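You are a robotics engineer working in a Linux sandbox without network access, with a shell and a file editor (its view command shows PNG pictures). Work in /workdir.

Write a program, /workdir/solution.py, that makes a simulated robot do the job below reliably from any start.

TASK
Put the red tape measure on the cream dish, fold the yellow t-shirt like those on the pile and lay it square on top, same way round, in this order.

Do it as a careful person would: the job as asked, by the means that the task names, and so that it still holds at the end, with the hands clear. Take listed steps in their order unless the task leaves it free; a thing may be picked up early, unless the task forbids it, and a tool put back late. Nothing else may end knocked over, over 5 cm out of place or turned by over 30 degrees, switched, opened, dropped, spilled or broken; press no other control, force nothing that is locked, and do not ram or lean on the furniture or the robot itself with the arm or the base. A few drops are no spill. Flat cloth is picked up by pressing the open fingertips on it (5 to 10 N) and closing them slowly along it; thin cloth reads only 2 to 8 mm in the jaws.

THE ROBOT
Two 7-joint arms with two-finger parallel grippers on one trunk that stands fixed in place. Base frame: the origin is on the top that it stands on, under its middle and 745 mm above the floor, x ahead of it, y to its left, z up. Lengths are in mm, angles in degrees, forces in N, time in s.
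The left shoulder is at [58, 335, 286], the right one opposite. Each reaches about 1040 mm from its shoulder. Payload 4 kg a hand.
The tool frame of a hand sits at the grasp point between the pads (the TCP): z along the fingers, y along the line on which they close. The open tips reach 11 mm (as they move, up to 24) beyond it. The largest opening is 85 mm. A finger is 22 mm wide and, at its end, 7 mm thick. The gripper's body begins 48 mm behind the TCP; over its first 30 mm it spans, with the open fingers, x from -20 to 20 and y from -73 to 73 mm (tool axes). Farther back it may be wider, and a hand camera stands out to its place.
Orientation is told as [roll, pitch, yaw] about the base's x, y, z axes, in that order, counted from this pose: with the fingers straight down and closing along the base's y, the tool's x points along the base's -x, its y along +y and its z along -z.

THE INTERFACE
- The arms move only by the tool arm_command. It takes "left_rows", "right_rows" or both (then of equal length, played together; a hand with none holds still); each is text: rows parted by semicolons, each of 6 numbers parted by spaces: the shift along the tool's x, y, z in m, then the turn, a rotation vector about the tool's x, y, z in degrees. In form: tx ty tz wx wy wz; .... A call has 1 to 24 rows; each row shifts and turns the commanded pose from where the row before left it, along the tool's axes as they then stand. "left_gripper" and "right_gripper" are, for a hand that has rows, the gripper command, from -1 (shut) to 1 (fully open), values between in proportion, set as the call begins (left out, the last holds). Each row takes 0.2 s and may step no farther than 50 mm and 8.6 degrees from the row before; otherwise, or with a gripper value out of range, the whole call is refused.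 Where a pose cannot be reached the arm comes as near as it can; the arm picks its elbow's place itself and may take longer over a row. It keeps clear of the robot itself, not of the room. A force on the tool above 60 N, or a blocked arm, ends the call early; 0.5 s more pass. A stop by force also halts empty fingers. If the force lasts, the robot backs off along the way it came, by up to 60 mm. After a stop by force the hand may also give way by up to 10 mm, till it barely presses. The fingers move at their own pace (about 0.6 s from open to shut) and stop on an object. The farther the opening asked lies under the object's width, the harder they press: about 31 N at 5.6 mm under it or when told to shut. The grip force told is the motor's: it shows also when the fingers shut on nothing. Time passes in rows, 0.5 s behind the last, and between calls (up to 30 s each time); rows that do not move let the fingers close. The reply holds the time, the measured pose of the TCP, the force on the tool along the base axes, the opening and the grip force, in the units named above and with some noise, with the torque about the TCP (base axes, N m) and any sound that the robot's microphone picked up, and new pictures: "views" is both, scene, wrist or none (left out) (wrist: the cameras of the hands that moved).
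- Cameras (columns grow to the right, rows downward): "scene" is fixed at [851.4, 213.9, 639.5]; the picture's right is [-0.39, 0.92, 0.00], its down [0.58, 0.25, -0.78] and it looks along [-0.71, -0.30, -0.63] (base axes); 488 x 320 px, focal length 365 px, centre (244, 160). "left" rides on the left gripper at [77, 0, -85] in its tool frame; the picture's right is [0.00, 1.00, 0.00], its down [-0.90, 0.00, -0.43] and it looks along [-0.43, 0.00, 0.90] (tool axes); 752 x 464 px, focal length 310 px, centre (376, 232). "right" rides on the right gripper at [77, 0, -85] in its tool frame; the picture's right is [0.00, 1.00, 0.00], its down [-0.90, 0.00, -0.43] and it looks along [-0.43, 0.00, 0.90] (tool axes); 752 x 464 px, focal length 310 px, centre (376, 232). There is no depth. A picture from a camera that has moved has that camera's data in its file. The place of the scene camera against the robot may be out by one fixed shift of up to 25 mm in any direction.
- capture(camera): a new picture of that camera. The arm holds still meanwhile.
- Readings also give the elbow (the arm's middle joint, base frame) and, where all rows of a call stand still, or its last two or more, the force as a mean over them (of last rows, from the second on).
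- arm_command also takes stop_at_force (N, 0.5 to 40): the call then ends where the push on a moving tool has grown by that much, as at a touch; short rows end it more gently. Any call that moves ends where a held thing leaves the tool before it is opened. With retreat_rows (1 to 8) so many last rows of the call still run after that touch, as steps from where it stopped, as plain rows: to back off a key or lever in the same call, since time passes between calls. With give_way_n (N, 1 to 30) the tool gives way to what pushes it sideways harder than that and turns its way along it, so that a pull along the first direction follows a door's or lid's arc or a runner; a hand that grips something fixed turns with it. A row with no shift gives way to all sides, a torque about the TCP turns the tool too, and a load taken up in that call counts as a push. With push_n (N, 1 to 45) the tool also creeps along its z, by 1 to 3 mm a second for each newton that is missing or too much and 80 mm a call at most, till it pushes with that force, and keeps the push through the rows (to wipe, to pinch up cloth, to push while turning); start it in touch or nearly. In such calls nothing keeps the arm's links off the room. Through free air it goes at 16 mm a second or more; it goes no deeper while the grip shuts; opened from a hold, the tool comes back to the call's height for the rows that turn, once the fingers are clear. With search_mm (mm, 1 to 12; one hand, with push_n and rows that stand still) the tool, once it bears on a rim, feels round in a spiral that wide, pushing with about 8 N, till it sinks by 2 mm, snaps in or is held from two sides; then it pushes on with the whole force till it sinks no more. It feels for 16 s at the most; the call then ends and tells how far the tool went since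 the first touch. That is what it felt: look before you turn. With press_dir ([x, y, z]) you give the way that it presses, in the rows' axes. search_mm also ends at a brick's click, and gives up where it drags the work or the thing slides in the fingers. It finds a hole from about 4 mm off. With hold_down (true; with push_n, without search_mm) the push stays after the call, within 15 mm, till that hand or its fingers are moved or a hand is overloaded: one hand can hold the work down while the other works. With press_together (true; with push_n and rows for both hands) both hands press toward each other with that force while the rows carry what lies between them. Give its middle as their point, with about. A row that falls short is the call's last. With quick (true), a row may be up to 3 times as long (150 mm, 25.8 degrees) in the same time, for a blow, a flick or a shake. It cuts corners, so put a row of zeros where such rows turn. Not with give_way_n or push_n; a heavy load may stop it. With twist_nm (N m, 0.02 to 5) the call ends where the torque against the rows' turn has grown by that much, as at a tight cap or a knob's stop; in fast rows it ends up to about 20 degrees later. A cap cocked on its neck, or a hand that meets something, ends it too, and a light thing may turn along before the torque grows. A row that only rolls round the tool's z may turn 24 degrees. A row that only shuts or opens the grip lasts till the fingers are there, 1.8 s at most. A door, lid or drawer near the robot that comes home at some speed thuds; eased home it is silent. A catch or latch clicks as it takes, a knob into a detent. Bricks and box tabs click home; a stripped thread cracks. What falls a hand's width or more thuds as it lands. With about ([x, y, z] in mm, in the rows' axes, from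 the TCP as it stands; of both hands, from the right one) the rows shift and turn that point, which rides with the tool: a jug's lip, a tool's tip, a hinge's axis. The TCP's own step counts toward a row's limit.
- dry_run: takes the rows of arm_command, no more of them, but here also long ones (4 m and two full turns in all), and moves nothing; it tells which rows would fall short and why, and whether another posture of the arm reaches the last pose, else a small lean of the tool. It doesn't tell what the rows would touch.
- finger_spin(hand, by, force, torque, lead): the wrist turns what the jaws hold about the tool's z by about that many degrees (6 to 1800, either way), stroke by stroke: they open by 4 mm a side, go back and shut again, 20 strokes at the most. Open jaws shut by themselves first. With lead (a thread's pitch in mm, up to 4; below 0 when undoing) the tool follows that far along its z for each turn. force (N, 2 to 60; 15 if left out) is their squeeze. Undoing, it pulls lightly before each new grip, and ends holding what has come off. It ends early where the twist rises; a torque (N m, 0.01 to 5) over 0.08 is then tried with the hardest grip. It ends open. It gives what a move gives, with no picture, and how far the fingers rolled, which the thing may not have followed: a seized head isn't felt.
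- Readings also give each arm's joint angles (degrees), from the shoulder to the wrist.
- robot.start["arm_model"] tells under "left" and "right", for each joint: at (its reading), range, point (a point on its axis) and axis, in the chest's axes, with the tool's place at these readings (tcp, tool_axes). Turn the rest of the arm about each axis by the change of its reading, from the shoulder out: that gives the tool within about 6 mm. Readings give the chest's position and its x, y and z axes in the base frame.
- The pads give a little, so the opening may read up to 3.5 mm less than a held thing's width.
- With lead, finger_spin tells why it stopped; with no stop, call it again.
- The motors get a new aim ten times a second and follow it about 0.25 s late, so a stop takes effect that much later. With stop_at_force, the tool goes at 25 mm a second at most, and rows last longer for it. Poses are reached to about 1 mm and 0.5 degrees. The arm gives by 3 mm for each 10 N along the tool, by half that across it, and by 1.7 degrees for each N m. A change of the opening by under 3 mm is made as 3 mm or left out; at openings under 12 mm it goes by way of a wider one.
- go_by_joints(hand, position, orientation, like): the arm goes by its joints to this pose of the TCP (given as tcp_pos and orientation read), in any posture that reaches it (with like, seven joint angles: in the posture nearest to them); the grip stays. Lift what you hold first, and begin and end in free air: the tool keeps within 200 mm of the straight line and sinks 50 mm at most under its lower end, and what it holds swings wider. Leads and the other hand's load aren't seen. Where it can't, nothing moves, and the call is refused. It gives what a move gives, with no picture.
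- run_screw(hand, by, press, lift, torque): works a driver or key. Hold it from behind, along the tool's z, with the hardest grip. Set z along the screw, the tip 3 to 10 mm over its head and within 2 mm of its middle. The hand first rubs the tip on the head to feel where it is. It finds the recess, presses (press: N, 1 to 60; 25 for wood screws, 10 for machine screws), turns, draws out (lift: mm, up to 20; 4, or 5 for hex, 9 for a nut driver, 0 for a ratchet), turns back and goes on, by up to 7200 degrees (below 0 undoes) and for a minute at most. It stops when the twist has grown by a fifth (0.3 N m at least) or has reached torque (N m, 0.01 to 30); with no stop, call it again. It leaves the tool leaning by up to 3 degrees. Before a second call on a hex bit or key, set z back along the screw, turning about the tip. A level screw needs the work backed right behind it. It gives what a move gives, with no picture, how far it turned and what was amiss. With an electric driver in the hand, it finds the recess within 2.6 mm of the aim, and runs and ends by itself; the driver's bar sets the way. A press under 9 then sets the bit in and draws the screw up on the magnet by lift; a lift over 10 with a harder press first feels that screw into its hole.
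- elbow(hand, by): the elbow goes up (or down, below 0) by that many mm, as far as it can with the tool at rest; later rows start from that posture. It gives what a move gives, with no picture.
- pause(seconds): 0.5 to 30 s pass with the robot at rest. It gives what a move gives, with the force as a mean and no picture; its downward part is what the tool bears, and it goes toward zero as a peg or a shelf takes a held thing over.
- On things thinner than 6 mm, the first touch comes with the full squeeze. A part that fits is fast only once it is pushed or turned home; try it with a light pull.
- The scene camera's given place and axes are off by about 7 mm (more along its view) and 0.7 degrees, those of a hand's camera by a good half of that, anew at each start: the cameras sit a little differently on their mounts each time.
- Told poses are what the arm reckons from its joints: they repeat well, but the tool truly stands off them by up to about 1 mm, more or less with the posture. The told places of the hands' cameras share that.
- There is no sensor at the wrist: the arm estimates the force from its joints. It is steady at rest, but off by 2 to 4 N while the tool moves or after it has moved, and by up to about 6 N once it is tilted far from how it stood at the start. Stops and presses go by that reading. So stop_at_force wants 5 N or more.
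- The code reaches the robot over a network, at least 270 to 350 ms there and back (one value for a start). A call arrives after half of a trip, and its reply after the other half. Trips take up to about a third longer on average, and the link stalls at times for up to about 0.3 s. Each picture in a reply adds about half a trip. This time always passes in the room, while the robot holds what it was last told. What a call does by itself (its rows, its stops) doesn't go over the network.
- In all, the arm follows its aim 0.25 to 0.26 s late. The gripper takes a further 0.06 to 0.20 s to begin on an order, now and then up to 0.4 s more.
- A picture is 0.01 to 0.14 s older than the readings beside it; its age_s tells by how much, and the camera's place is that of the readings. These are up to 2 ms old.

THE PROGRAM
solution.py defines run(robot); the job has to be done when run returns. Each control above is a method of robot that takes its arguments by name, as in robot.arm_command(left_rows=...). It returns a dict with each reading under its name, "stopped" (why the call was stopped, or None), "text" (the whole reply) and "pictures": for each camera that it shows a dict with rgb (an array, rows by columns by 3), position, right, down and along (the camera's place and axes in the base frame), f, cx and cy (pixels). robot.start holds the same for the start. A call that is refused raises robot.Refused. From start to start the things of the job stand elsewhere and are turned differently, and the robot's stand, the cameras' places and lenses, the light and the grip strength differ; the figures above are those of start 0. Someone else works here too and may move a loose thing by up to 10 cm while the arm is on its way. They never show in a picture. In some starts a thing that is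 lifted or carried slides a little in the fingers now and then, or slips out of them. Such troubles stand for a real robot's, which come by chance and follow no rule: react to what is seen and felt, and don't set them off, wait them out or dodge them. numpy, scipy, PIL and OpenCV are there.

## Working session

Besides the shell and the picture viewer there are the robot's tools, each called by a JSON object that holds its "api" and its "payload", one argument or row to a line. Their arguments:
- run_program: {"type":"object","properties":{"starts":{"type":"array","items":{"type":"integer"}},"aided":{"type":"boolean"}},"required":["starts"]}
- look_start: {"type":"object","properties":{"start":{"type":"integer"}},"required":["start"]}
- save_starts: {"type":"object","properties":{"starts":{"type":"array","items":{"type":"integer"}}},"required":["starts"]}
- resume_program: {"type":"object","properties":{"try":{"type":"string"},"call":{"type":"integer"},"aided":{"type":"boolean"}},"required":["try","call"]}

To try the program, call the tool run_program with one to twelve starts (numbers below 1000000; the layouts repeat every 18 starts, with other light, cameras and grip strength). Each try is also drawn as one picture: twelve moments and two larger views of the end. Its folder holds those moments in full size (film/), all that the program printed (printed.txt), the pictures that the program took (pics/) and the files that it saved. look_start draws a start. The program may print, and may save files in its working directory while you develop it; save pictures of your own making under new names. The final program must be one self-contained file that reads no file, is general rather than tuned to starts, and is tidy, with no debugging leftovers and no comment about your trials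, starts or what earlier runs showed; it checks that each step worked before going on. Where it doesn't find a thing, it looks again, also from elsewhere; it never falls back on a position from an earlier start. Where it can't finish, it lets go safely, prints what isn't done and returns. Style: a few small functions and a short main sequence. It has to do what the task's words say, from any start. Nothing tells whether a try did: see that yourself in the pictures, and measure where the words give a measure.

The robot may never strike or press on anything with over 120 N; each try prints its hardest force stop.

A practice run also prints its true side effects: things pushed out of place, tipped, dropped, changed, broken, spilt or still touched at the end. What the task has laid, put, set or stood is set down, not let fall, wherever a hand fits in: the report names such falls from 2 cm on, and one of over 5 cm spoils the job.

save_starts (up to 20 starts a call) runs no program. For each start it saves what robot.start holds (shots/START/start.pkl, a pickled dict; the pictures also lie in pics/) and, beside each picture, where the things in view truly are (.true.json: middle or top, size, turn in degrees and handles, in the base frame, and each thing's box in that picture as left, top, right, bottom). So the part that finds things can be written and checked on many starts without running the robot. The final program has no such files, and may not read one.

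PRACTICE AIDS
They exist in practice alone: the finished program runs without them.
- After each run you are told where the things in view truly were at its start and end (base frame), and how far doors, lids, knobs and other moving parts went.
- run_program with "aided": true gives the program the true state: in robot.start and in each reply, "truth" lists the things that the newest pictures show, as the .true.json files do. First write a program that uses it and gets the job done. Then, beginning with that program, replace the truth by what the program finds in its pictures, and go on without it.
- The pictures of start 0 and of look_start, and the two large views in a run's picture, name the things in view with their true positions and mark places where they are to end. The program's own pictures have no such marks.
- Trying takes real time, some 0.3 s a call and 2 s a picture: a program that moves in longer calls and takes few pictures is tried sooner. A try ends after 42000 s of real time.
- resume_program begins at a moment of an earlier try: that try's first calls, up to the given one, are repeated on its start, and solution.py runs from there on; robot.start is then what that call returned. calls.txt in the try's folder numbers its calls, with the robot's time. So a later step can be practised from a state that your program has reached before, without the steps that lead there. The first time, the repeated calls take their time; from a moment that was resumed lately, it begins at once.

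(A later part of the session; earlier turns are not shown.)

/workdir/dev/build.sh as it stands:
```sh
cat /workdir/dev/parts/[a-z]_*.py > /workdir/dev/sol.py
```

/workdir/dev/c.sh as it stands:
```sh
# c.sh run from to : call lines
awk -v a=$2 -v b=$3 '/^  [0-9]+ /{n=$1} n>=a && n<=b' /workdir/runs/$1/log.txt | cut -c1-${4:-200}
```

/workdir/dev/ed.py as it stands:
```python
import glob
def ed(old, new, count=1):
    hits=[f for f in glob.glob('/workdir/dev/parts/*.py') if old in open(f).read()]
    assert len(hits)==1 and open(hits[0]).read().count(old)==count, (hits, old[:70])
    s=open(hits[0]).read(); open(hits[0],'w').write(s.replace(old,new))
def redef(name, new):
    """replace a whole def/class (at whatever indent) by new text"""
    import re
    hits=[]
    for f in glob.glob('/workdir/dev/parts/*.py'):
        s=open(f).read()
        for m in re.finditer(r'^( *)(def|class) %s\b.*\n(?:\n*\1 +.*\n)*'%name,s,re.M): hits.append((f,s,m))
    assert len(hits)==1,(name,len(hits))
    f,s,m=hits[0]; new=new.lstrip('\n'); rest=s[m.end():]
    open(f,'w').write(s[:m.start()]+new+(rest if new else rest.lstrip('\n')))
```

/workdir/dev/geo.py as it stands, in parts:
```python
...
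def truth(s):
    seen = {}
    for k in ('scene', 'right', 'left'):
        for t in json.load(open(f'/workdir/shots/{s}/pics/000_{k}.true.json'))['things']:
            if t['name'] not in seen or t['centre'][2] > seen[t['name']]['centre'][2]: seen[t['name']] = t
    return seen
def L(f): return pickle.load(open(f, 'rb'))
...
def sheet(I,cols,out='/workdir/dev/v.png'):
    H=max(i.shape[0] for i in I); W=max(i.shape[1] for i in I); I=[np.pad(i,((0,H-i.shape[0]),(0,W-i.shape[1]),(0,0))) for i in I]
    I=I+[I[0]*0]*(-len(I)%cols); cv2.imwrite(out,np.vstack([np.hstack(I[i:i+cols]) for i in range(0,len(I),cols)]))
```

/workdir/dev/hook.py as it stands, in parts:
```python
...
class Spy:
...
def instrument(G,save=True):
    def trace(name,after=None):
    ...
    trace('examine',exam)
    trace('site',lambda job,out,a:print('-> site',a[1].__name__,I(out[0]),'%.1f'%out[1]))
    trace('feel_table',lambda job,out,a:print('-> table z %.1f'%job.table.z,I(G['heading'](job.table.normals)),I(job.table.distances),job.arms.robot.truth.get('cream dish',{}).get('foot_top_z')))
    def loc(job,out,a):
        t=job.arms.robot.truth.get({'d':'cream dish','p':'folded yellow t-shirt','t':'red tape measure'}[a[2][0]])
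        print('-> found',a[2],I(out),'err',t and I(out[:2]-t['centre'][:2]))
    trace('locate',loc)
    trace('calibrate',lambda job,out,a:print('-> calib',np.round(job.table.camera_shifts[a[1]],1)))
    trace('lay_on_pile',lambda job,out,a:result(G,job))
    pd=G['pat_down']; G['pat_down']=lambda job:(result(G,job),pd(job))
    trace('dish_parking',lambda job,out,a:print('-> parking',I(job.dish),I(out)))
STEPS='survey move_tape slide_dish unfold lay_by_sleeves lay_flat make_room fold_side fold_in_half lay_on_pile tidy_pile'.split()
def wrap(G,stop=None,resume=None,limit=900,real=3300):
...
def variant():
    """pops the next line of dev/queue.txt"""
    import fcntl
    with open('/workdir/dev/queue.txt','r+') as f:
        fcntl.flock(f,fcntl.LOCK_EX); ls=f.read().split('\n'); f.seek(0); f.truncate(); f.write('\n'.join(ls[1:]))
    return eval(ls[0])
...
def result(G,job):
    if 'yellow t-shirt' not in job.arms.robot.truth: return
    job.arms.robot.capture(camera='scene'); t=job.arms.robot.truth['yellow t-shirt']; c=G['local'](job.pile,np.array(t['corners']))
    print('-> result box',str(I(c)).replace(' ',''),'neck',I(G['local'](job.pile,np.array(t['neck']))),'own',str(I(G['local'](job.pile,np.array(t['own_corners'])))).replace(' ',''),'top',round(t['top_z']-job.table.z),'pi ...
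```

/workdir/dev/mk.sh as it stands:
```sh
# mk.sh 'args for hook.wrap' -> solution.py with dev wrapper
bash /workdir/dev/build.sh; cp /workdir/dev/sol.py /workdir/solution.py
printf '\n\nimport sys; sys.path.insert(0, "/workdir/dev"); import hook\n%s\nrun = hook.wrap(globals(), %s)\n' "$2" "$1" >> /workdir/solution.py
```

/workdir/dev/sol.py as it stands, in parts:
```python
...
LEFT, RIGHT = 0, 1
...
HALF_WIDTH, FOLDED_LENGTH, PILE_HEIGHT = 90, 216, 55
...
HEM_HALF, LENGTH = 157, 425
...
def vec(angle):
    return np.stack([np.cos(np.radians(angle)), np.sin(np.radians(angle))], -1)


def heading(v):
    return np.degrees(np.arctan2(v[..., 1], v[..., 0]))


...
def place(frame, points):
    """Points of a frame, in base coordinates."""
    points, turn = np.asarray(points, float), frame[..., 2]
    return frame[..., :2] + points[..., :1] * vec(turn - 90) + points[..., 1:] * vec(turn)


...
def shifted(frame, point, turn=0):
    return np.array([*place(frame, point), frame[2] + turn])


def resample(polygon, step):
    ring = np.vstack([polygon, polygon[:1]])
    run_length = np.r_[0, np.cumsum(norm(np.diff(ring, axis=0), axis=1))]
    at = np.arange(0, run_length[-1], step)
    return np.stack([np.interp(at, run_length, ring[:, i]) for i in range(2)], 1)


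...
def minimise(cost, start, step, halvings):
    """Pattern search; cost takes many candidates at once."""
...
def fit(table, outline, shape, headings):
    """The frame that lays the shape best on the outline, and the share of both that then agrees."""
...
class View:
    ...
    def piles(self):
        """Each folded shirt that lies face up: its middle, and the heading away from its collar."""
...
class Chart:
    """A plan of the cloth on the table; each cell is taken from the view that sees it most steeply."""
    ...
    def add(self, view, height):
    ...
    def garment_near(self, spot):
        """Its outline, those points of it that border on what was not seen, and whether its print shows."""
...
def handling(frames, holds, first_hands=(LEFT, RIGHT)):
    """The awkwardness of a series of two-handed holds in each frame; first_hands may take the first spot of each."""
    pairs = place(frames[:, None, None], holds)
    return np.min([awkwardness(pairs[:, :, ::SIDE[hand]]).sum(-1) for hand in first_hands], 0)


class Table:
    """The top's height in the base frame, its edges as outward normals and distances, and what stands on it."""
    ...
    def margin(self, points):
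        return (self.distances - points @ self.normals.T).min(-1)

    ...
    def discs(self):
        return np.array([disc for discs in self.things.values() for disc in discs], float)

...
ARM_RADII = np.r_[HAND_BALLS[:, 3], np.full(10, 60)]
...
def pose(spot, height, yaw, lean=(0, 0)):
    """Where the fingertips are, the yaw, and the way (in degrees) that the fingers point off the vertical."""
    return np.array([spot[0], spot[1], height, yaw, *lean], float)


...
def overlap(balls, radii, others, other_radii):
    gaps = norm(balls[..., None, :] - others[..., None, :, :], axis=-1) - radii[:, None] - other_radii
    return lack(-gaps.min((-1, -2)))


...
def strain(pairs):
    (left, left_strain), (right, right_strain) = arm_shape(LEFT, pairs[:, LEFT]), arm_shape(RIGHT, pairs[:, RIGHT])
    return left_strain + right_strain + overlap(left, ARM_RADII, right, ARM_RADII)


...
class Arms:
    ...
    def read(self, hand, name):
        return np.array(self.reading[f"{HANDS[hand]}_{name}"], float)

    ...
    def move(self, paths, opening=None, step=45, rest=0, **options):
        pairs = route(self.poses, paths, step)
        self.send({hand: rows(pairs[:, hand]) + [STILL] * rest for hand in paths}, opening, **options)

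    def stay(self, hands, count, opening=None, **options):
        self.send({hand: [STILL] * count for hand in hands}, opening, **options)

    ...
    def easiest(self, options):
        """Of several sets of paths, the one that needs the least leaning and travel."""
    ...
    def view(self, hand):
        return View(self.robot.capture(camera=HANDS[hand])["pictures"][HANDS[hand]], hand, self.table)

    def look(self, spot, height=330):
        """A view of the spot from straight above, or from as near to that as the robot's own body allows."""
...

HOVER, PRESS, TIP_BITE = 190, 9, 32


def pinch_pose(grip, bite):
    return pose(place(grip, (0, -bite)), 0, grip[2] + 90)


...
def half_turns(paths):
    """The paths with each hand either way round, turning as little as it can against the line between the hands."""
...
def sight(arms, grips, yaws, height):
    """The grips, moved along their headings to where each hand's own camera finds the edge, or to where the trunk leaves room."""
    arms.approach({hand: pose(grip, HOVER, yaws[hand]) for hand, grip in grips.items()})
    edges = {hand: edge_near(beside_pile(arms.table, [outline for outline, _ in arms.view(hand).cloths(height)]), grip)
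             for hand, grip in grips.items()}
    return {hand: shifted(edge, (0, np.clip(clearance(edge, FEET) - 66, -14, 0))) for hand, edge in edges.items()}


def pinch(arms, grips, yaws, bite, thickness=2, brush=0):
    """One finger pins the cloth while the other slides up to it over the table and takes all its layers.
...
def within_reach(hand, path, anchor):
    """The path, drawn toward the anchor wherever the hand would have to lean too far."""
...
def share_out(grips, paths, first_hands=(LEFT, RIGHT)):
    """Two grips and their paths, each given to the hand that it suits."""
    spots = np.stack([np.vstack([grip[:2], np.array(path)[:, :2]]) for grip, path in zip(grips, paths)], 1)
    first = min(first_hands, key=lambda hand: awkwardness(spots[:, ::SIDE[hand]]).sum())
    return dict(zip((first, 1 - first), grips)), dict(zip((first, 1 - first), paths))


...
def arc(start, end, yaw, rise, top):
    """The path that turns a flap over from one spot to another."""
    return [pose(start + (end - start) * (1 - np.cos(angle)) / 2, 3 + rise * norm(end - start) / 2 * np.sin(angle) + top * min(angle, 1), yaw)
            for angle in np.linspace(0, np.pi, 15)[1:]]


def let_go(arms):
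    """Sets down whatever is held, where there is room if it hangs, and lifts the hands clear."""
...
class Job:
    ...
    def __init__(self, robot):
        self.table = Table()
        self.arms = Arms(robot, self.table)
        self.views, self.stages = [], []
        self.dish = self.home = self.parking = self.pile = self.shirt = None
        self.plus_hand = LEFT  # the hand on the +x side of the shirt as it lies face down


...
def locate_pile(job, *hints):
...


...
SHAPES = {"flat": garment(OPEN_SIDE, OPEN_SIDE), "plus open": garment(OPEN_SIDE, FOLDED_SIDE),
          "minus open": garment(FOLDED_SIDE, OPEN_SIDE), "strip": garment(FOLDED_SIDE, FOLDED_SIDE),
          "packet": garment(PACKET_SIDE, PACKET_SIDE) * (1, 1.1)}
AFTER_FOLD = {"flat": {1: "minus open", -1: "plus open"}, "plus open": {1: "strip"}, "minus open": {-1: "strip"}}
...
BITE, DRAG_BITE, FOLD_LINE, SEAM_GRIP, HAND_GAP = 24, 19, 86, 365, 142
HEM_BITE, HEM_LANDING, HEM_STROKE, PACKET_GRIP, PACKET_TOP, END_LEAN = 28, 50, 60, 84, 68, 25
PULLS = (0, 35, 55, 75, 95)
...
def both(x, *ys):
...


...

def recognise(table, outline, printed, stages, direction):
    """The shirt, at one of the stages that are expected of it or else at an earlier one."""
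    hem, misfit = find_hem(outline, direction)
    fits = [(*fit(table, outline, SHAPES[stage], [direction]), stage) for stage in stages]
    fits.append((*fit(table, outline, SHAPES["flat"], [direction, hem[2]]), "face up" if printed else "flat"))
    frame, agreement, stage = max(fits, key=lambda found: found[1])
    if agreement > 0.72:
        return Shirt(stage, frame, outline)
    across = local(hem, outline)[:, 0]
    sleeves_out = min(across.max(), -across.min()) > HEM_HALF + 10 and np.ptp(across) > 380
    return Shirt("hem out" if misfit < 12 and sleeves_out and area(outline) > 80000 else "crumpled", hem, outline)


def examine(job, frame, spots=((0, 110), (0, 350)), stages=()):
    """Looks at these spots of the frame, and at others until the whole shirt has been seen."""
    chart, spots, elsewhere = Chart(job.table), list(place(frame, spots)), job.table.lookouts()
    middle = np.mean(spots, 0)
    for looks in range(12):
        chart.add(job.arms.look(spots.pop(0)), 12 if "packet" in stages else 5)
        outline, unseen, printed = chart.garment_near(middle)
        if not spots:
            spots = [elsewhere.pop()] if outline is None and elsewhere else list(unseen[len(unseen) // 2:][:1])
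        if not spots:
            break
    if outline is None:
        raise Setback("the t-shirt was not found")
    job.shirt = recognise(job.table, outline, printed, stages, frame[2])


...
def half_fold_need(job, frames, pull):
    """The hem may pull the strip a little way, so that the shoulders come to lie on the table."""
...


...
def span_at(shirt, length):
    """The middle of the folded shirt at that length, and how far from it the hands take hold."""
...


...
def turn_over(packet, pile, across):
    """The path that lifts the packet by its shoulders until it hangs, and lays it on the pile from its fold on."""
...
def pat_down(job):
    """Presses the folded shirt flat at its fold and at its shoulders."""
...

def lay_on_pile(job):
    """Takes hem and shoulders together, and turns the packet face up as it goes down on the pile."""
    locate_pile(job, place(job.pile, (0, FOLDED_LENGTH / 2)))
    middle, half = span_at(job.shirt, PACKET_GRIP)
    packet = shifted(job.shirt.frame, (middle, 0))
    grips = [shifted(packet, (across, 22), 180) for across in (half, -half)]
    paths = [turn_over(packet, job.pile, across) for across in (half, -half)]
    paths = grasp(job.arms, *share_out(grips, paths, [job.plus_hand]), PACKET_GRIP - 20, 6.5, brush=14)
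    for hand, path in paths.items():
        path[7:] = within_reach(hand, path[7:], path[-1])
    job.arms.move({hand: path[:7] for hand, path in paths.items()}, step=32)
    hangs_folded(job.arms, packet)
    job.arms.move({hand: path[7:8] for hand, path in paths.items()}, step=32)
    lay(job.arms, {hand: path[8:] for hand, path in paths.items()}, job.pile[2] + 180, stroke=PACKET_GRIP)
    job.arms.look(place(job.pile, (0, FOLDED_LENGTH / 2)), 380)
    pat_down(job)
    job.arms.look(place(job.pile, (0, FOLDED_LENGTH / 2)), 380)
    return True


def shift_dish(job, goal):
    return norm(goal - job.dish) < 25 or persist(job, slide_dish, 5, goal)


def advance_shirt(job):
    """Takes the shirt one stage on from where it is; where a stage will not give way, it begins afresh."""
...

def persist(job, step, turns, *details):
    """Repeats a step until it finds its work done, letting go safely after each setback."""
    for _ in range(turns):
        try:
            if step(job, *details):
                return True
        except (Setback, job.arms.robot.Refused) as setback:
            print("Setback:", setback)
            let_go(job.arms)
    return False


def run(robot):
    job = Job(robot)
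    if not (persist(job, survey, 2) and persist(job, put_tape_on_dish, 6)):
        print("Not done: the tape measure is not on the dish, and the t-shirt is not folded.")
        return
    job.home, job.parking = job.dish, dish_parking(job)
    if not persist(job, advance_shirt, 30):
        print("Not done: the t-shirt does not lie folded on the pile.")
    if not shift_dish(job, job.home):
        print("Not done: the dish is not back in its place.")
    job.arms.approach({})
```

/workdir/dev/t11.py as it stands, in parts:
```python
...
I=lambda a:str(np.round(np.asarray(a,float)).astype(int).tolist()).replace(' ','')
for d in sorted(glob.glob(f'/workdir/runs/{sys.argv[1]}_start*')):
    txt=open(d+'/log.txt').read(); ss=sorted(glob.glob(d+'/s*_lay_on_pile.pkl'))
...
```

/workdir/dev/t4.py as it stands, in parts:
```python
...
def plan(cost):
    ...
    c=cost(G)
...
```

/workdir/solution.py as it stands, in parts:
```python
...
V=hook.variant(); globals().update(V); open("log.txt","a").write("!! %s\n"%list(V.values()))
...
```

View /workdir/dev/v.png

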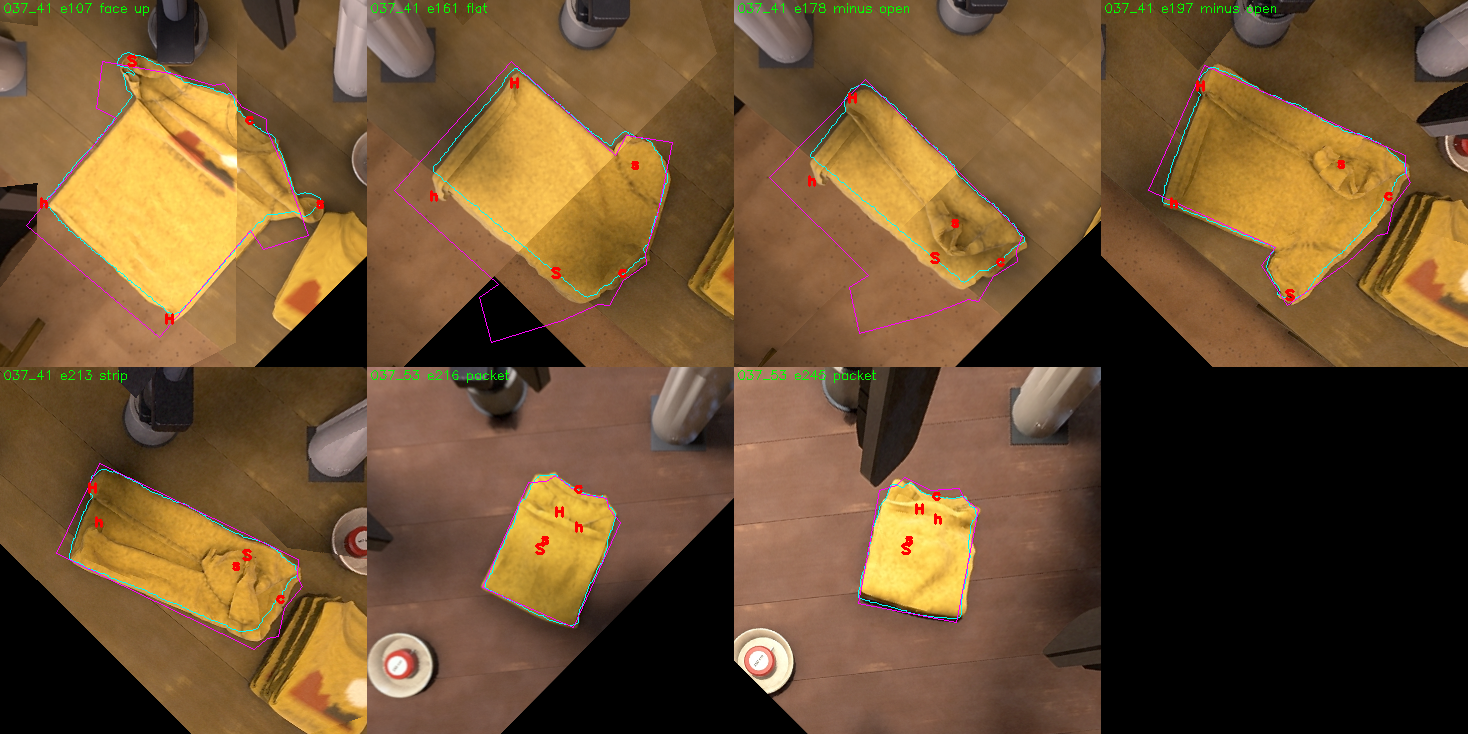

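```bash
cd /workdir/dev && grep -E "^(==|->|Set|!!)" /workdir/runs/037_start41/log.txt | cut -c1-170 | tail -n +51 | head -8; echo; grep -E "^(-> s|Set)" /workdir/runs/036_start23/log.txt | cut -c1-170 | tail -n +11; cat fake.py; (time python3 fake.py 5 7 17) 2>&1 | cut -c1-220 | tail -60
```

```text
== fold_in_half call 213 t=493 real=2587
-> shirt crumpled [385, 412, 252] agree 0.00 hem 39.5 area 32 open 0.23 pic#57 
== unfold call 228 t=523 real=2850

-> site tail_need [416, -174, 120] 0.0
-> site hem_out_need [63, 167, 324] 6.3
-> shirt hem out [77, 145, -37] agree 0.00 hem 4.7 area 99 open 0.69 pic#32 [[153,426],[-153,431],[-227,139],[184,116]]
-> site flat_need [468, 102, 234] 13.1
Setback: stopped in row 2 (right hand): the held thing left the tool; the commanded pose is now the measured one
-> shirt hem out [79, 146, -38] agree 0.00 hem 4.2 area 97 open 0.69 pic#37 [[153,426],[-155,430],[-225,135],[186,117]]
-> site flat_need [468, 102, 234] 13.1
-> shirt flat [304, -287, 77] agree 0.73 hem 13.4 area 101 open 0.72 pic#41 [[30,24],[-218,80],[-127,423],[113,276]]
-> shirt flat [434, 126, 230] agree 0.81 hem 5.3 area 119 open 0.85 pic#45 [[-162,370],[117,421],[205,91],[-155,105]]
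Setback: an arm fell short
-> shirt flat [439, 120, 228] agree 0.79 hem 5.2 area 119 open 0.85 pic#49 [[-165,364],[113,423],[210,96],[-150,99]]
Setback: an arm fell short
-> shirt flat [443, 115, 227] agree 0.78 hem 5.2 area 119 open 0.85 pic#53 [[-167,360],[109,425],[214,100],[-146,96]]
-> site tail_need [416, -174, 120] 0.0
-> site hem_out_need [63, 167, 324] 6.3
-> shirt crumpled [55, -113, 36] agree 0.00 hem 17.5 area 82 open 0.57 pic#59 
-> site hem_out_need [63, 167, 324] 6.3
-> shirt hem out [117, 183, -40] agree 0.00 hem 5.0 area 101 open 0.71 pic#63 [[-155,441],[142,437],[258,133],[-178,105]]
-> site flat_need [468, 102, 234] 13.1
-> shirt crumpled [66, 124, -40] agree 0.00 hem 9.5 area 72 open 0.55 pic#67 
# kinematic fake: runs the cloth steps with ideal perception, reports costs / setbacks
import pickle,sys,glob,time,traceback; sys.path.insert(0,'/workdir/dev')
import sol, hook; from sol import *; from geo import L, truth
I=hook.I
class Fake:
    class Refused(Exception): pass
    def __init__(s):
        s.p={'left':np.array([320,420,340.]),'right':np.array([320,-420,340.])}; s.R={h:Rotation.from_euler('z',180,degrees=True).as_matrix()@FINGERS_DOWN for h in HANDS}; s.w={h:85 for h in HANDS}; s.t=0; s.start=s.reading(); s.lean=0
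    def reading(s,stopped=None):
        d={'stopped':stopped,'text':''}
        for h in HANDS: d.update({h+'_tcp_pos':s.p[h].copy(),h+'_orientation':Rotation.from_matrix(s.R[h]@FINGERS_DOWN).as_euler('xyz',degrees=True),h+'_gripper_width':max(s.w[h],7),h+'_joint angles':np.zeros(7),h+'_wrist_force':np.zeros(3)})
        return d
    def arm_command(s,**k):
        rs={h:np.array([[float(x) for x in r.split()] for r in k[h+'_rows'].split(';')]) for h in HANDS if h+'_rows' in k}; s.t+=0.85
        for i in range(len(next(iter(rs.values())))):
            for h,r in rs.items():
                assert len(r)<=24 and norm(r[i,:3])<=.05 and norm(r[i,3:])<=8.6,r[i]
                s.p[h]+=s.R[h]@r[i,:3]*1000; s.R[h]=s.R[h]@Rotation.from_rotvec(r[i,3:],degrees=True).as_matrix(); s.lean=max(s.lean,np.degrees(np.arccos(min(1,-s.R[h][2,2]))))
                if h+'_gripper' in k: assert abs(k[h+'_gripper'])<=1; s.w[h]=(k[h+'_gripper']+1)*42.5
            s.t+=0.2
            if 'stop_at_force' in k and len(rs)==2 and norm(s.p['left']-s.p['right'])>450: return s.reading('as much as')
        return s.reading()
def main(st):
    job=Job(Fake()); hook.restore(vars(sol),job,st); job.arms.take(job.arms.robot.start); Arms.unwind=lambda *a:None
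    return job
last={}
def site_(job,need,f=sol.site):
    out=f(job,need); last[need.__name__]=out[0]; log.append(f'{need.__name__[:-5]}{I(out[0])}:{out[1]:.0f}'.replace(' ','')); return out
class V:
    def cloths(s,h=0): return [(resample(place(last['tail_need'],[(0,400),(60,300),(0,100),(-60,300)]),2),None)]
def examine_(job,frame,spots=((0,110),(0,350)),stages=()):
    for sp in spots: job.arms.look(place(frame,sp))
    st=stages[0] if stages else 'hem out' if len(spots)==1 else 'flat'
    job.shirt=Shirt(st,frame,resample(place(frame,SHAPES.get(st,SHAPES['flat'])),2))
sol.site=site_; sol.hangs_folded=lambda *a:True; sol.examine=examine_; Arms.view=lambda s,h:V(); sol.locate_pile=lambda job,*a:job.arms.look(a[0]); sol.edge_near=lambda o,g:g; sol.shift_dish=lambda job,g:log.append('dish')
def wrapstep(n):
    f=getattr(sol,n)
    def g(job,*a):
        r=job.arms.robot; r.lean=0; t=r.t; out=f(job,*a)
        if out is not False: log.append(f'{n}({r.t-t:.0f}s,L{r.lean:.0f})')
        return out
    setattr(sol,n,g)
for n in 'draw_out lay_by_sleeves lay_flat make_room fold_side fold_in_half lay_on_pile'.split(): wrapstep(n)
if __name__=='__main__':
  for s in map(int,sys.argv[1:]):
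    fs=sorted(glob.glob(f'/workdir/runs/*_start{s}/s*_move_tape.pkl'))
    if not fs: continue
    log=[]; t0=time.time(); job=main(L(fs[-1]))
    from geo import P,pics
    job.table.things['tape']=[(*truth(s)['red tape measure']['centre'][:2],26)]; job.table.things.pop('clutter',0); job.table.find_clutter([View(P(f),int('right' in f),job.table) for f in pics(fs[-1].split('/')[-2])[1:9]]); del job.table.things['tape'],job.table.things['shirt']
    try:
        job.home=job.dish; park=job.parking=dish_parking(job); log=[f'clutter{len(job.table.things.get("clutter",[]))} park{I(job.dish)}>{I(park)}']; job.dish=park; job.table.things['dish']=[(*park,56)]; pickle.dump((vars(job.table),job.home,last),open(f'/tmp/fk{s}.pkl','wb'))
        for i in range(12):
            if advance_shirt(job): break
    except Setback as e: log.append('SETBACK '+str(e)+' '+str([f'{f.name}:{f.lineno}' for f in traceback.extract_tb(e.__traceback__) if 'sol' in f.filename]))
    print(s,'t=%.0f cpu=%.0f'%(job.arms.robot.t,time.time()-t0),*log,flush=True)
5 t=265 cpu=14 clutter39 park[325, 48]>[225, 375] dish tail[550,-23,160]:0 draw_out(37s,L11) hem_out[38,159,328]:7 lay_by_sleeves(21s,L19) flat[485,83,230]:13 lay_flat(37s,L23) fold_side(30s,L16) make_room(28s,L20) fold_
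7 t=296 cpu=16 clutter16 park[40, 174]>[40, 174] dish tail[239,-507,90]:0 draw_out(42s,L11) hem_out[-50,-270,0]:51 lay_by_sleeves(21s,L20) flat[335,-223,103]:66 lay_flat(36s,L28) fold_side(27s,L17) make_room(28s,L22) fol
17 t=248 cpu=16 clutter32 park[506, -161]>[506, -161] dish tail[353,419,280]:0 draw_out(34s,L5) hem_out[102,246,-15]:0 lay_by_sleeves(17s,L8) flat[239,291,310]:5 lay_flat(31s,L11) fold_side(29s,L6) fold_side(25s,L5) make

real	0m46.013s
user	0m44.902s
sys	0m0.262s
```

```bash
cd /workdir/dev && cat > plan.py <<'E'
# plan.py layouts...: table plans from the last fake run
import sys; sys.path.insert(0,'/workdir/dev')
from sol import *
from geo import *
I=[]; res=2.4
for s in sys.argv[1:]:
    tv,home,last=L(f'/tmp/fk{s}.pkl'); t=Table(); vars(t).update(tv); st=L(sorted(glob.glob(f'/workdir/runs/*_start{s}/s*_move_tape.pkl'))[-1])
    g=np.dstack(np.mgrid[-250:800:res,-650:650:res]); im=np.where((t.margin(g)>0)[...,None],(120,160,200),(40,40,40)).astype(np.uint8).copy()
    px=lambda q:((np.asarray(q)[...,:2]+[250,650])/res)[...,::-1].astype(np.int32)
    for v in range(-600,801,100):
        cv2.line(im,px([v,-650]),px([v,650]),(100,120,140) if v else (0,0,0),1); cv2.line(im,px([-250,v]),px([800,v]),(100,120,140) if v else (0,0,0),1)
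    for d in t.discs(): cv2.circle(im,px(d),int(d[2]/res),(90,90,90),-1)
    cv2.circle(im,px(home),int(56/res),(255,255,255),1); cv2.polylines(im,[px(place(st['job']['pile'],SHAPES['packet']/(1,1.1)))],True,(0,255,255),1); cv2.polylines(im,[px(st['shirt'][2])],True,(0,200,255),1)
    for k,c in (('hem_out_need',(255,0,0)),('flat_need',(0,0,255))): cv2.polylines(im,[px(place(last[k],SHAPES['flat']))],True,c,1)
    cv2.line(im,px(last['tail_need']),px(place(last['tail_need'],(0,370))),(0,120,0),2)
    cv2.putText(im,s+' plus%d'%st['job']['plus_hand'],(3,14),0,0.5,(0,255,0),1); I.append(im)
sheet(I,3)
E
python3 fake.py 10 | cut -c1-500; python3 plan.py 5 7 10
```

```text
10 t=288 cpu=15 clutter29 park[38, 196]>[38, 196] dish tail[433,-367,140]:0 draw_out(37s,L10) hem_out[-22,-330,3]:3 lay_by_sleeves(21s,L10) flat[396,162,249]:17 lay_flat(35s,L25) fold_side(27s,L15) make_room(28s,L13) fold_side(28s,L8) make_room(25s,L9) fold_in_half(23s,L19) lay_on_pile(64s,L41)
```

View /workdir/dev/v.png

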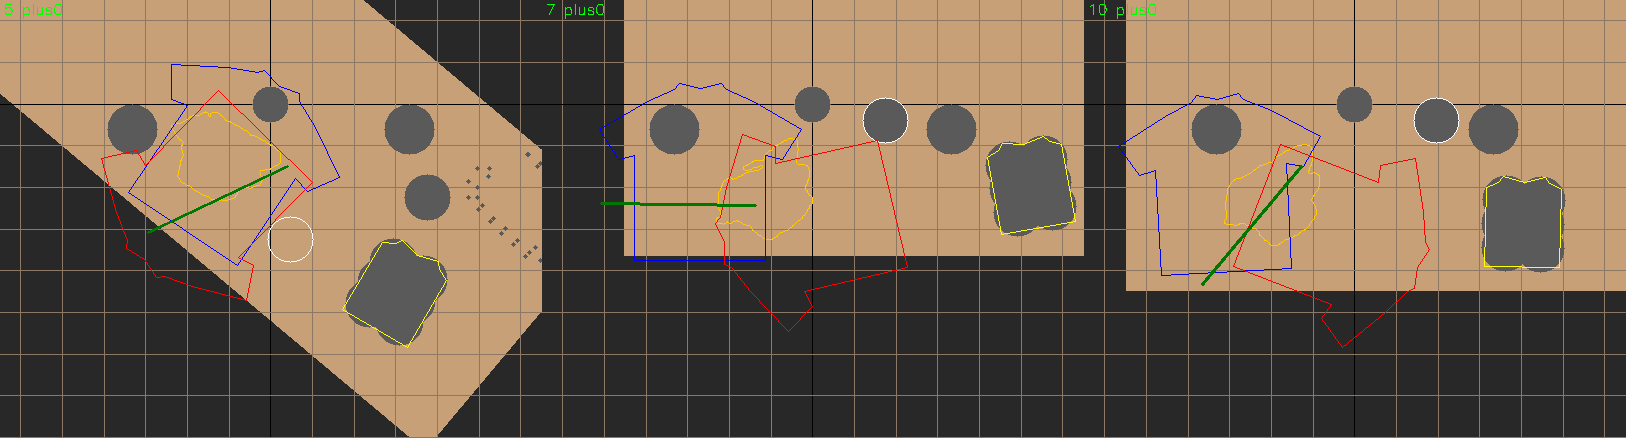

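```bash
cd /workdir/dev && cat > touch.py <<'E'
# touch.py run: forces over 7 N with empty hands in free air, or sideways forces over 12 N anywhere
import sys,re,glob,numpy as np
for d in sorted(glob.glob(f'/workdir/runs/{sys.argv[1]}_start*')):
    step=''
    for l in open(d+'/log.txt'):
        if l.startswith('=='): step=l.split()[1]
        m=re.findall(r'[lr]:\[([-0-9,]+)\]\[[-0-9,]+\] F\[([-0-9,]+)\](?: z[-0-9.]+)? w([-0-9.]+)',l)
        for p,f,w in m:
            p,f=eval(p),np.array(eval(f))
            if (p[2]>120 and np.linalg.norm(f)>8) or np.linalg.norm(f[:2])>13 or f[2]>25: print(d[-2:],step,re.sub(r' q\[[^]]*\]| t=\d+| z[0-9.]+','',l.strip())[:150]); break
E
python3 touch.py 037; bash c.sh 037_start46 238 242 330; python3 - <<'E'
import pickle,glob
t=pickle.load(open(sorted(glob.glob('/workdir/runs/037_start38/s*.pkl'))[-1],'rb'))['truth']
print(t['folded yellow t-shirt']); print(list(t))
E
```

```text
36 fold_in_half 165  l:[236,193,206][2,-2,-129] F[-10,8,2] w85.2 r:[160,71,207][-2,1,-131] F[13,-11,-2] w84.8
40 fold_in_half 185  l:[231,228,207][2,-2,-138] F[-11,13,-1] w85.2 r:[141,120,208][-2,1,-140] F[12,-13,0] w85.2
45 fold_in_half 195  l:[162,-88,212][2,2,140] F[12,12,0] w85.3 r:[254,-196,211][-2,-2,138] F[-11,-10,0] w85.3
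47 fold_in_half 180  l:[228,202,204][2,-2,-136] F[-10,9,2] w85.1 r:[139,91,204][-2,1,-138] F[13,-10,-2] w85.1
49 fold_in_half 193  l:[230,243,204][1,-2,-138] F[-11,12,0] w85.2 r:[138,136,204][-2,2,-140] F[11,-13,1] w84.8
51 lay_on_pile 221  l:[430,217,241][0,-3,-112] F[5,4,-1] w6.1 r:[368,88,242][0,1,-111] F[-6,-4,-4] w6.1
  238 t=524  l:[245,480,89][-2,2,89] F[-1,1,2] w5.5 q[-29,17,16,152] r:[234,327,85][23,25,-86] F[0,0,1] w6.5 q[96,49,21,-9] 
  239 t=526  l:[247,480,89][-2,2,89] F[0,2,0] w27.6 q[-29,17,16,152] r:[234,327,84][23,25,-86] F[1,0,0] w27.6 q[96,49,21,-9] 
  240 t=528  l:[192,482,92][4,5,88] F[0,1,-1] w27.6 q[-33,16,20,154] r:[190,328,88][10,27,-89] F[0,-1,0] w27.6 q[84,45,4,-1]  NOTE right hand out of reach, approached as far as the arm can: row 2 (row 2: the arm would meet the robot's body; short by 7.0 mm and 2.0 degrees)
Setback: an arm fell short
  241 t=529  l:[193,483,97][4,5,88] F[0,1,-1] w27.6 q[-32,15,20,152] 
  242 t=530  l:[193,483,96][4,5,88] F[-1,1,-1] w52.8 q[-30,16,23,154] 
{'name': 'folded yellow t-shirt', 'centre': [628.0, 214.0, 40.0], 'corners': [[758.0, 178.0, 40.0], [636.0, 343.0, 46.0], [499.0, 216.0, 47.0], [656.0, 83.0, 41.0]], 'top_z': 51.0}
['red tape measure', 'cream dish', 'yellow t-shirt', 'folded yellow t-shirt', 'shallow palm tray']
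```

```bash
cd /workdir/dev && python3 touch.py 036 | head -20; for s in 37 38 39 46 51 53; do awk '/== fold_in_half/{f=1} f&&/pic#/{print p; exit} / r:/&&/ l:/{p=$0}' /workdir/runs/037_start$s/log.txt | sed -E 's/ q\[[^]]*\]//g'; done; echo; for s in 36 37 38 39 40 45 47 49 51; do awk '/== lay_on_pile/{f=1} f&&/found pile/{g=1} g&&/pic#/{print p; exit} / r:/&&/ l:/{p=$0}' /workdir/runs/037_start$s/log.txt | sed -E 's/ q\[[^]]*\]//g'; done; bash c.sh 037_start45 195 201 | sed -E 's/ q\[[^]]*\]//g'
```

```text
18 fold_in_half 149  l:[254,250,207][2,0,-137] F[-10,13,2] w85.0 r:[160,136,206][-2,0,-139] F[11,-11,-2] w85.0
20 lay_on_pile 191  l:[529,-13,16][-6,0,-136] F[2,-4,4] w47.1 r:[434,-135,13][-6,1,-138] F[16,-20,10] w57.6 push_n
20 lay_on_pile 192  l:[524,-8,18][-10,0,-136] F[2,-6,9] w24.9 r:[435,-136,15][-8,0,-139] F[26,-29,0] w57.3 push_n
20 lay_on_pile 193  l:[517,-1,18][-16,0,-136] F[1,-3,9] w6.9 r:[431,-131,15][-13,1,-139] F[27,-28,-4] w71.7 push_n
21 fold_in_half 153  l:[274,248,210][2,-2,-143] F[-8,13,-2] w85.2 r:[174,149,210][-1,1,-145] F[9,-15,-2] w85.2
23 lay_by_sleeves 215  l:[468,11,26][5,0,96] F[-3,-2,12] w2.4 r:[82,-74,28][-6,-4,-88] F[-5,1,26] w3.5 push_n
31 lay_on_pile 191  l:[541,68,19][-10,0,-129] F[6,-3,10] w26.1 r:[463,-63,19][-9,1,-130] F[22,-20,5] w32.4 push_n
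31 lay_on_pile 192  l:[533,76,19][-16,0,-128] F[1,0,10] w5.1 r:[468,-68,19][-12,1,-129] F[36,-24,-2] w19.9 push_n
  165 t=404  l:[221,183,208][0,-2,-124] F[0,0,1] w84.7 r:[140,63,208][0,1,-123] F[0,-1,-1] w84.7 
  172 t=385  l:[279,254,205][1,-2,-133] F[0,1,0] w85.3 r:[181,149,204][0,1,-133] F[1,-1,0] w85.3 
  162 t=370  l:[233,202,212][1,-2,-130] F[0,1,-1] w85.3 r:[141,90,212][0,1,-130] F[2,0,-2] w85.3 
  206 t=455  l:[105,-108,211][2,0,154] F[-3,3,0] w84.8 r:[233,-173,211][0,-4,153] F[3,-2,-1] w85.2 
  194 t=456  l:[281,300,204][0,-3,-117] F[-1,0,0] w85.3 r:[214,172,203][1,1,-117] F[-2,2,-2] w85.3 
  201 t=468  l:[554,68,211][0,-2,-115] F[0,0,0] w85.1 r:[493,-63,213][0,2,-114] F[-1,0,0] w85.1 

  194 t=467  l:[492,-1,209][1,-2,-126] F[1,0,0] w85.2 r:[409,-117,208][0,2,-126] F[2,-1,2] w84.8 
  195 t=474  l:[529,-28,208][0,-2,-128] F[0,0,0] w85.1 r:[440,-141,208][0,2,-128] F[-1,0,-2] w85.1 
  190 t=424  l:[524,23,204][1,-2,-134] F[0,0,-1] w85.3 r:[425,-81,203][0,1,-134] F[0,-1,2] w84.8 
  181 t=410  l:[489,-17,212][1,-2,-130] F[0,1,-2] w84.8 r:[396,-126,212][0,2,-130] F[-1,-1,-3] w85.3 
  214 t=503  l:[455,-14,211][0,-2,-137] F[2,2,0] w85.2 r:[351,-111,211][0,2,-137] F[-1,0,2] w85.2 
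  214 t=509  l:[435,214,212][11,11,142] F[-1,-1,1] w84.8 r:[547,114,212][10,12,-38] F[0,0,0] w85.3 
  209 t=481  l:[479,-40,204][1,-2,-132] F[2,-1,1] w85.1 r:[381,-146,204][0,1,-132] F[-2,0,1] w84.7 
  212 t=493  l:[456,3,206][0,-2,-137] F[2,0,-2] w84.8 r:[350,-94,204][0,2,-137] F[-1,0,2] w85.2 
  213 t=502  l:[571,163,203][0,-2,-112] F[-1,1,0] w85.3 r:[518,28,203][1,1,-112] F[-2,0,-2] w85.3 
  195 t=464  l:[162,-88,212][2,2,140] F[12,12,0] w85.3 r:[254,-196,211][-2,-2,138] F[-11,-10,0] w85.3 
  196 pic#50 left
  197 pic#51 right
  198 t=468  l:[154,-92,26][-6,0,134] F[0,-1,2] w48.3 r:[266,-194,26][-2,-16,136] F[0,1,3] w48.3 
  199 t=470  l:[154,-92,23][-6,0,134] F[-1,0,8] z23.3 w48.3 r:[266,-193,25][-2,-16,136] F[0,1,8] z24.9 w48.9 push_n 
  200 t=471  l:[156,-91,25][-6,0,134] F[-5,-4,9] z24.7 w38.1 r:[270,-191,26][-3,-16,136] F[0,1,8] z26.3 w36.7 push_n 
  201 t=472  l:[160,-87,26][-8,0,133] F[-4,-2,8] z25.5 w25.9 r:[273,-187,27][-4,-16,136] F[-1,0,11] z27.0 w26.5 push_n 
```

```bash
cd /workdir/dev && python3 - <<'E'
from ed import *
ed("overlap(left, ARM_RADII, right, ARM_RADII)","overlap(left, ARM_RADII + 6, right, ARM_RADII + 6)")
redef('grasp','''
def grasp(arms, grips, paths, bite, thickness=2, brush=0, fixed=False):
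    """Pinches the cloth with the hands turned to suit the paths that follow, and returns those paths."""
    paths = arms.easiest(half_turns({hand: [pinch_pose(grip, bite), *paths[hand]] for hand, grip in grips.items()}))
    yaws = {hand: path[0, 3] for hand, path in paths.items()}
    edges = sight(arms, grips, yaws, thickness + 3)
    taken = grips if fixed else edges
    pinch(arms, taken, yaws, bite, thickness, brush)
    fading = np.linspace(1, 0, len(next(iter(paths.values()))))[:, None] ** 2
    return {hand: (path + fading * pose(taken[hand] - grips[hand], 0, 0))[1:] for hand, path in paths.items()}
''')
redef('lay','''
def lay(arms, paths, way=None, stroke=EDGE_STROKE):
    """Carries the held cloth along the paths, lets go at their end and strokes down what stood between the fingers."""
    arms.move(paths, step=36)
    arms.holding.clear()
    arms.stay(paths, 1, 28)
    strokes = {}
    for hand, path in paths.items():
        here, onward = arms.poses[hand], vec(heading(path[-1] - path[-3]) if way is None else way)
        stations = [here + pose(out * onward, up, 0, -righting * here[4:]) for out, up, righting in stroke]
        strokes[hand] = within_reach(hand, stations, here)
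    try:
        arms.move(strokes)
    except Setback:
        let_go(arms)
''')
ed("HOVER, PRESS, TIP_BITE = 190, 9, 32\n","""HOVER, PRESS, TIP_BITE = 190, 9, 32
# A stroke's stations: how far on, how far up, and how much of the hand's lean is taken out.
EDGE_STROKE = ((18, 4, 0), (40, 15, 0), (45, 100, 0))
FLAP_STROKE = ((14, 18, 0), (40, 16, 0.5), (62, 6, 1), (66, 100, 1))
""")
ed("HEM_BITE, HEM_LANDING, HEM_STROKE, PACKET_GRIP, PACKET_TOP, END_LEAN = 28, 50, 60, 84, 68, 25","HEM_BITE, HEM_LANDING, PACKET_GRIP, PACKET_TOP, END_LEAN = 24, 44, 78, 74, 35")
ed("* (1, 1.1)}","* (1, 1.06)}")
redef('fold_in_half','''
def shoulders_shift(job, frame):
    """How far the strip's shoulders lie from where the frame has them, as the hands see it from where they are."""
    chart, rim = Chart(job.table), resample(SHAPES["strip"], 5)
    for hand in (LEFT, RIGHT):
        chart.add(job.arms.view(hand), 5)
    outline = chart.garment_near(place(frame, (0, 50)))[0]
    if outline is None:
        return np.zeros(2)
    tree, shoulders = cKDTree(outline), place(frame, rim[rim[:, 1] < 100])
    return minimise(lambda shifts: (tree.query(shoulders + shifts[:, None])[0].clip(max=25) ** 2).mean(1), np.zeros(2), (8, 8), 4)[0]


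def fold_in_half(job):
    """Brings the hem over to the shoulders."""
    shirt = job.shirt
    pull = min(PULLS, key=lambda pull: half_fold_need(job, shirt.frame[None], pull)[0])
    pulled, yaw = shifted(shirt.frame, (0, pull)), shirt.frame[2] + 90
    middle, half = span_at(shirt, LENGTH - 35)
    grips, paths = [], []
    for across in (half, -half):
        grips.append(shifted(shirt.frame, (middle + across, LENGTH)))
        start, end = place(pulled, [(middle + across, LENGTH - HEM_BITE), (across, HEM_LANDING + HEM_BITE)])
        paths.append([pose(start, 6, yaw), *arc(start, end, yaw, 0.75, 14)])
    paths = grasp(job.arms, *share_out(grips, paths, [job.plus_hand]), HEM_BITE, 4)
    job.arms.move({hand: path[:9] for hand, path in paths.items()}, step=36)
    shift = shoulders_shift(job, pulled)
    lay(job.arms, {hand: path[9:] + pose(shift, 0, 0) for hand, path in paths.items()})
    examine(job, pulled + (*shift, 0), [(0, 100)], ["packet", "strip"])
''')
redef('hangs_folded','')
redef('lay_on_pile','''
def lay_on_pile(job):
    """Takes hem and shoulders together, and turns the packet face up as it goes down on the pile."""
    locate_pile(job, place(job.pile, (0, FOLDED_LENGTH / 2)))
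    middle, half = span_at(job.shirt, PACKET_GRIP)
    packet = shifted(job.shirt.frame, (middle, 0))
    grips = [shifted(packet, (across, 18), 180) for across in (half, -half)]
    paths = [turn_over(packet, job.pile, across) for across in (half, -half)]
    paths = grasp(job.arms, *share_out(grips, paths, [job.plus_hand]), PACKET_GRIP - 18, 6.5, brush=14, fixed=True)
    for hand, path in paths.items():
        path[7:] = within_reach(hand, path[7:], path[-1])
    job.arms.move({hand: path[:7] for hand, path in paths.items()}, step=32)
    job.arms.move({hand: path[7:8] for hand, path in paths.items()}, step=32)
    lay(job.arms, {hand: path[8:] for hand, path in paths.items()}, job.pile[2] + 180, FLAP_STROKE)
    return True


def finish_pile(job):
    """Pats the shirt down, and tells whether it lies face up and square on the pile."""
    pat_down(job)
    middle = shifted(job.pile, (0, FOLDED_LENGTH / 2))
    return any(norm((top - middle)[:2]) < 25 and abs(wrap(top[2] - middle[2])) < 12 for top in job.arms.look(middle, 380).piles())
''')
ed("    if not persist(job, advance_shirt, 30):\n        print(\"Not done: the t-shirt does not lie folded on the pile.\")","    if not (persist(job, advance_shirt, 30) and persist(job, finish_pile, 2)):\n        print(\"Not done: the t-shirt does not lie folded and square on the pile.\")")
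redef('persist','''
def persist(job, step, turns, *details):
    """Repeats a step until it finds its work done, letting go safely after each setback."""
    in_a_row = 0
    while turns and in_a_row < 4:
        try:
            if step(job, *details):
                return True
            in_a_row = 0
        except (Setback, job.arms.robot.Refused) as setback:
            print("Setback:", setback)
            let_go(job.arms)
            in_a_row += 1
        turns -= 1
    return False
''')
ed("def recognise(table, outline,","def recognise(job, outline,")
ed("fits = [(*fit(table,","fits = [(*fit(job.table,"); ed("fits.append((*fit(table,","fits.append((*fit(job.table,"); ed("recognise(job.table, outline","recognise(job, outline")
ed("    if agreement > 0.72:\n","""    turned_over, kept = (handling(hem[None], both(across, LENGTH), [job.plus_hand])[0] for across in (-HEM_HALF, HEM_HALF))
    if agreement > 0.72 and not (stage == "face up" and turned_over < kept):
""")
s=open('hook.py').read()
s=s.replace("""    trace('lay_on_pile',lambda job,out,a:result(G,job))
    pd=G['pat_down']; G['pat_down']=lambda job:(result(G,job),pd(job))
""","""    trace('lay_on_pile',lambda job,out,a:'yellow t-shirt' in job.arms.robot.truth and (job.arms.look(G['place'](job.pile,(0,108)),380),result(G,job)))
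    trace('finish_pile',lambda job,out,a:(result(G,job),print('-> square',out,'pic#%d'%job.arms.robot.npic)))
    trace('shoulders_shift',lambda job,out,a:print('-> shift',I(G['local'](a[1],a[1][:2]+out)),'pic#%d'%job.arms.robot.npic))
    trace('locate_pile',lambda job,out,a:setattr(job,'top0',job.arms.robot.truth.get('folded yellow t-shirt')))
""").replace("lay_on_pile tidy_pile","lay_on_pile finish_pile")
s=s.replace("'top',round(t['top_z']-job.table.z),","'top',round(t['top_z']-job.table.z),'under',I(G['local'](job.pile,np.array(job.arms.robot.truth['folded yellow t-shirt']['centre']))-G['local'](job.pile,np.array(job.top0['centre']))),")
open('hook.py','w').write(s)
s=open('fake.py').read().replace("sol.hangs_folded=lambda *a:True","sol.shoulders_shift=lambda *a:np.zeros(2); sol.let_go=lambda a:log.append('LETGO')").replace("if advance_shirt(job): break","if advance_shirt(job): sol.pat_down(job); break")
s=s.replace("fs=sorted(glob.glob(f'/workdir/runs/*_start{s}/s*_move_tape.pkl'))","fs=sorted(f for f in glob.glob('/workdir/runs/*/s*_move_tape.pkl') if int(f.split('start')[1].split('/')[0])%18==s)")
open('fake.py','w').write(s)
E
bash build.sh; (python3 fake.py 0 1 2 3 4 5 6 7 8 > /tmp/f1.txt 2>&1 & python3 fake.py 9 10 11 12 13 14 15 16 17 > /tmp/f2.txt 2>&1; wait); cat /tmp/f1.txt /tmp/f2.txt | sed -E 's/\([0-9]+s,/(/g; s/clutter[0-9]+ //; s/lay_by_sleeves/LS/g; s/draw_out/D/; s/lay_flat/LF/; s/fold_side/FS/g; s/make_room/MR/g; s/fold_in_half/FH/; s/lay_on_pile/LP/; s/ dish//g; s/, /,/g' | tee /tmp/fake_old.txt
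```

```text
0 t=208 cpu=12 park[347,200]>[510,495] tail[456,-214,120]:0 D(L11) hem_out[147,267,320]:0 LS(L11) flat[529,-147,140]:3 LF(L29) FS(L5) FS(L14) FH(L33) LP(L38)
1 t=215 cpu=12 park[341,227]>[480,435] tail[456,-214,120]:0 D(L11) hem_out[91,191,326]:0 LS(L25) flat[529,-151,140]:3 LF(L30) FS(L5) FS(L14) FH(L33) LP(L37)
2 t=236 cpu=13 park[440,381]>[440,381] tail[347,-159,100]:0 D(L13) hem_out[67,175,328]:0 LS(L13) flat[424,-174,116]:5 LF(L28) FS(L5) MR(L8) FS(L14) FH(L23) LP(L36)
3 t=218 cpu=13 park[355,136]>[300,465] tail[593,-47,140]:0 D(L13) hem_out[79,195,329]:0 LS(L14) flat[525,-151,138]:4 LF(L30) FS(L5) FS(L14) FH(L31) LP(L35)
4 t=241 cpu=15 park[313,270]>[390,495] tail[513,-127,140]:0 D(L14) hem_out[79,207,330]:0 LS(L21) flat[504,-90,135]:5 LF(L23) FS(L17) MR(L9) FS(L8) FH(L29) LP(L35)
5 t=261 cpu=15 park[327,53]>[225,360] tail[473,-127,140]:0 D(L15) hem_out[63,167,324]:5 LS(L16) flat[481,87,232]:13 LF(L23) FS(L16) MR(L17) FS(L10) FH(L17) LP(L45)
6 t=213 cpu=11 park[391,437]>[391,437] tail[467,-199,100]:0 D(L16) hem_out[147,223,320]:0 LS(L12) flat[521,183,212]:1 LF(L29) FS(L11) FS(L6) FH(L18) LP(L43)
7 t=291 cpu=14 park[42,174]>[42,174] tail[243,-503,90]:0 D(L10) hem_out[-46,-270,0]:48 LS(L19) flat[339,-227,103]:63 LF(L29) FS(L18) MR(L22) FS(L13) MR(L11) FH(L15) LP(L54)
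9 t=285 cpu=16 park[257,256]>[257,256] tail[147,-87,40]:0 D(L17) hem_out[148,262,321]:1 LS(L9) flat[504,86,230]:10 LF(L25) FS(L12) MR(L10) FS(L7) MR(L8) FH(L18) LP(L45)
10 t=283 cpu=13 park[35,200]>[35,200] tail[376,-214,120]:0 D(L14) hem_out[-22,-330,3]:3 LS(L13) flat[396,162,249]:17 LF(L25) FS(L15) MR(L13) FS(L8) MR(L9) FH(L18) LP(L41)
11 t=218 cpu=13 park[330,184]>[435,495] tail[473,-127,140]:0 D(L15) hem_out[98,223,328]:0 LS(L15) flat[525,-139,140]:4 LF(L28) FS(L6) FS(L14) FH(L34) LP(L37)
13 t=239 cpu=16 park[345,122]>[465,555] tail[147,-87,40]:0 D(L17) hem_out[135,319,317]:0 LS(L8) flat[508,-74,135]:6 LF(L23) FS(L15) MR(L10) FS(L6) FH(L31) LP(L37)
15 t=243 cpu=16 park[314,455]>[314,455] tail[456,-134,120]:0 D(L14) hem_out[135,339,317]:0 LS(L14) flat[505,-79,134]:6 LF(L23) FS(L17) MR(L10) FS(L6) FH(L27) LP(L37)
17 t=253 cpu=17 park[502,-162]>[502,-162] tail[593,147,220]:0 D(L10) hem_out[110,251,344]:0 LS(L10) flat[239,291,310]:5 LF(L13) FS(L6) MR(L10) FS(L8) FH(L11) LP(L49)
```

```bash
cd /workdir/dev && python3 - <<'E'
R1=dict(FLAP_STROKE=((16,20,0),(50,20,0),(78,14,0),(82,100,0)))
R2=dict(FLAP_STROKE=((14,18,0),(40,16,0.5),(62,6,1),(66,100,1)))
R3=dict(FLAP_STROKE=((14,20,0),(45,45,0),(60,100,0)))
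open('queue.txt','w').write('\n'.join(map(repr,[R2,R1,R2,R3]*3)))
E
cat > mkv.sh <<'E'
bash /workdir/dev/mk.sh "${1:-limit=700, real=3500, stop=lambda n,job: n==\"unfold\" and len(job.stages)>2}" 'V=hook.variant(); globals().update(V); open("log.txt","a").write("!! %s\n"%list(V.values()))'
E
bash mkv.sh; tail -3 /workdir/solution.py
```

```text
import sys; sys.path.insert(0, "/workdir/dev"); import hook
V=hook.variant(); globals().update(V); open("log.txt","a").write("!! %s\n"%list(V.values()))
run = hook.wrap(globals(), limit=700, real=3500, stop=lambda n,job: n=="unfold" and len(job.stages)>2)
```

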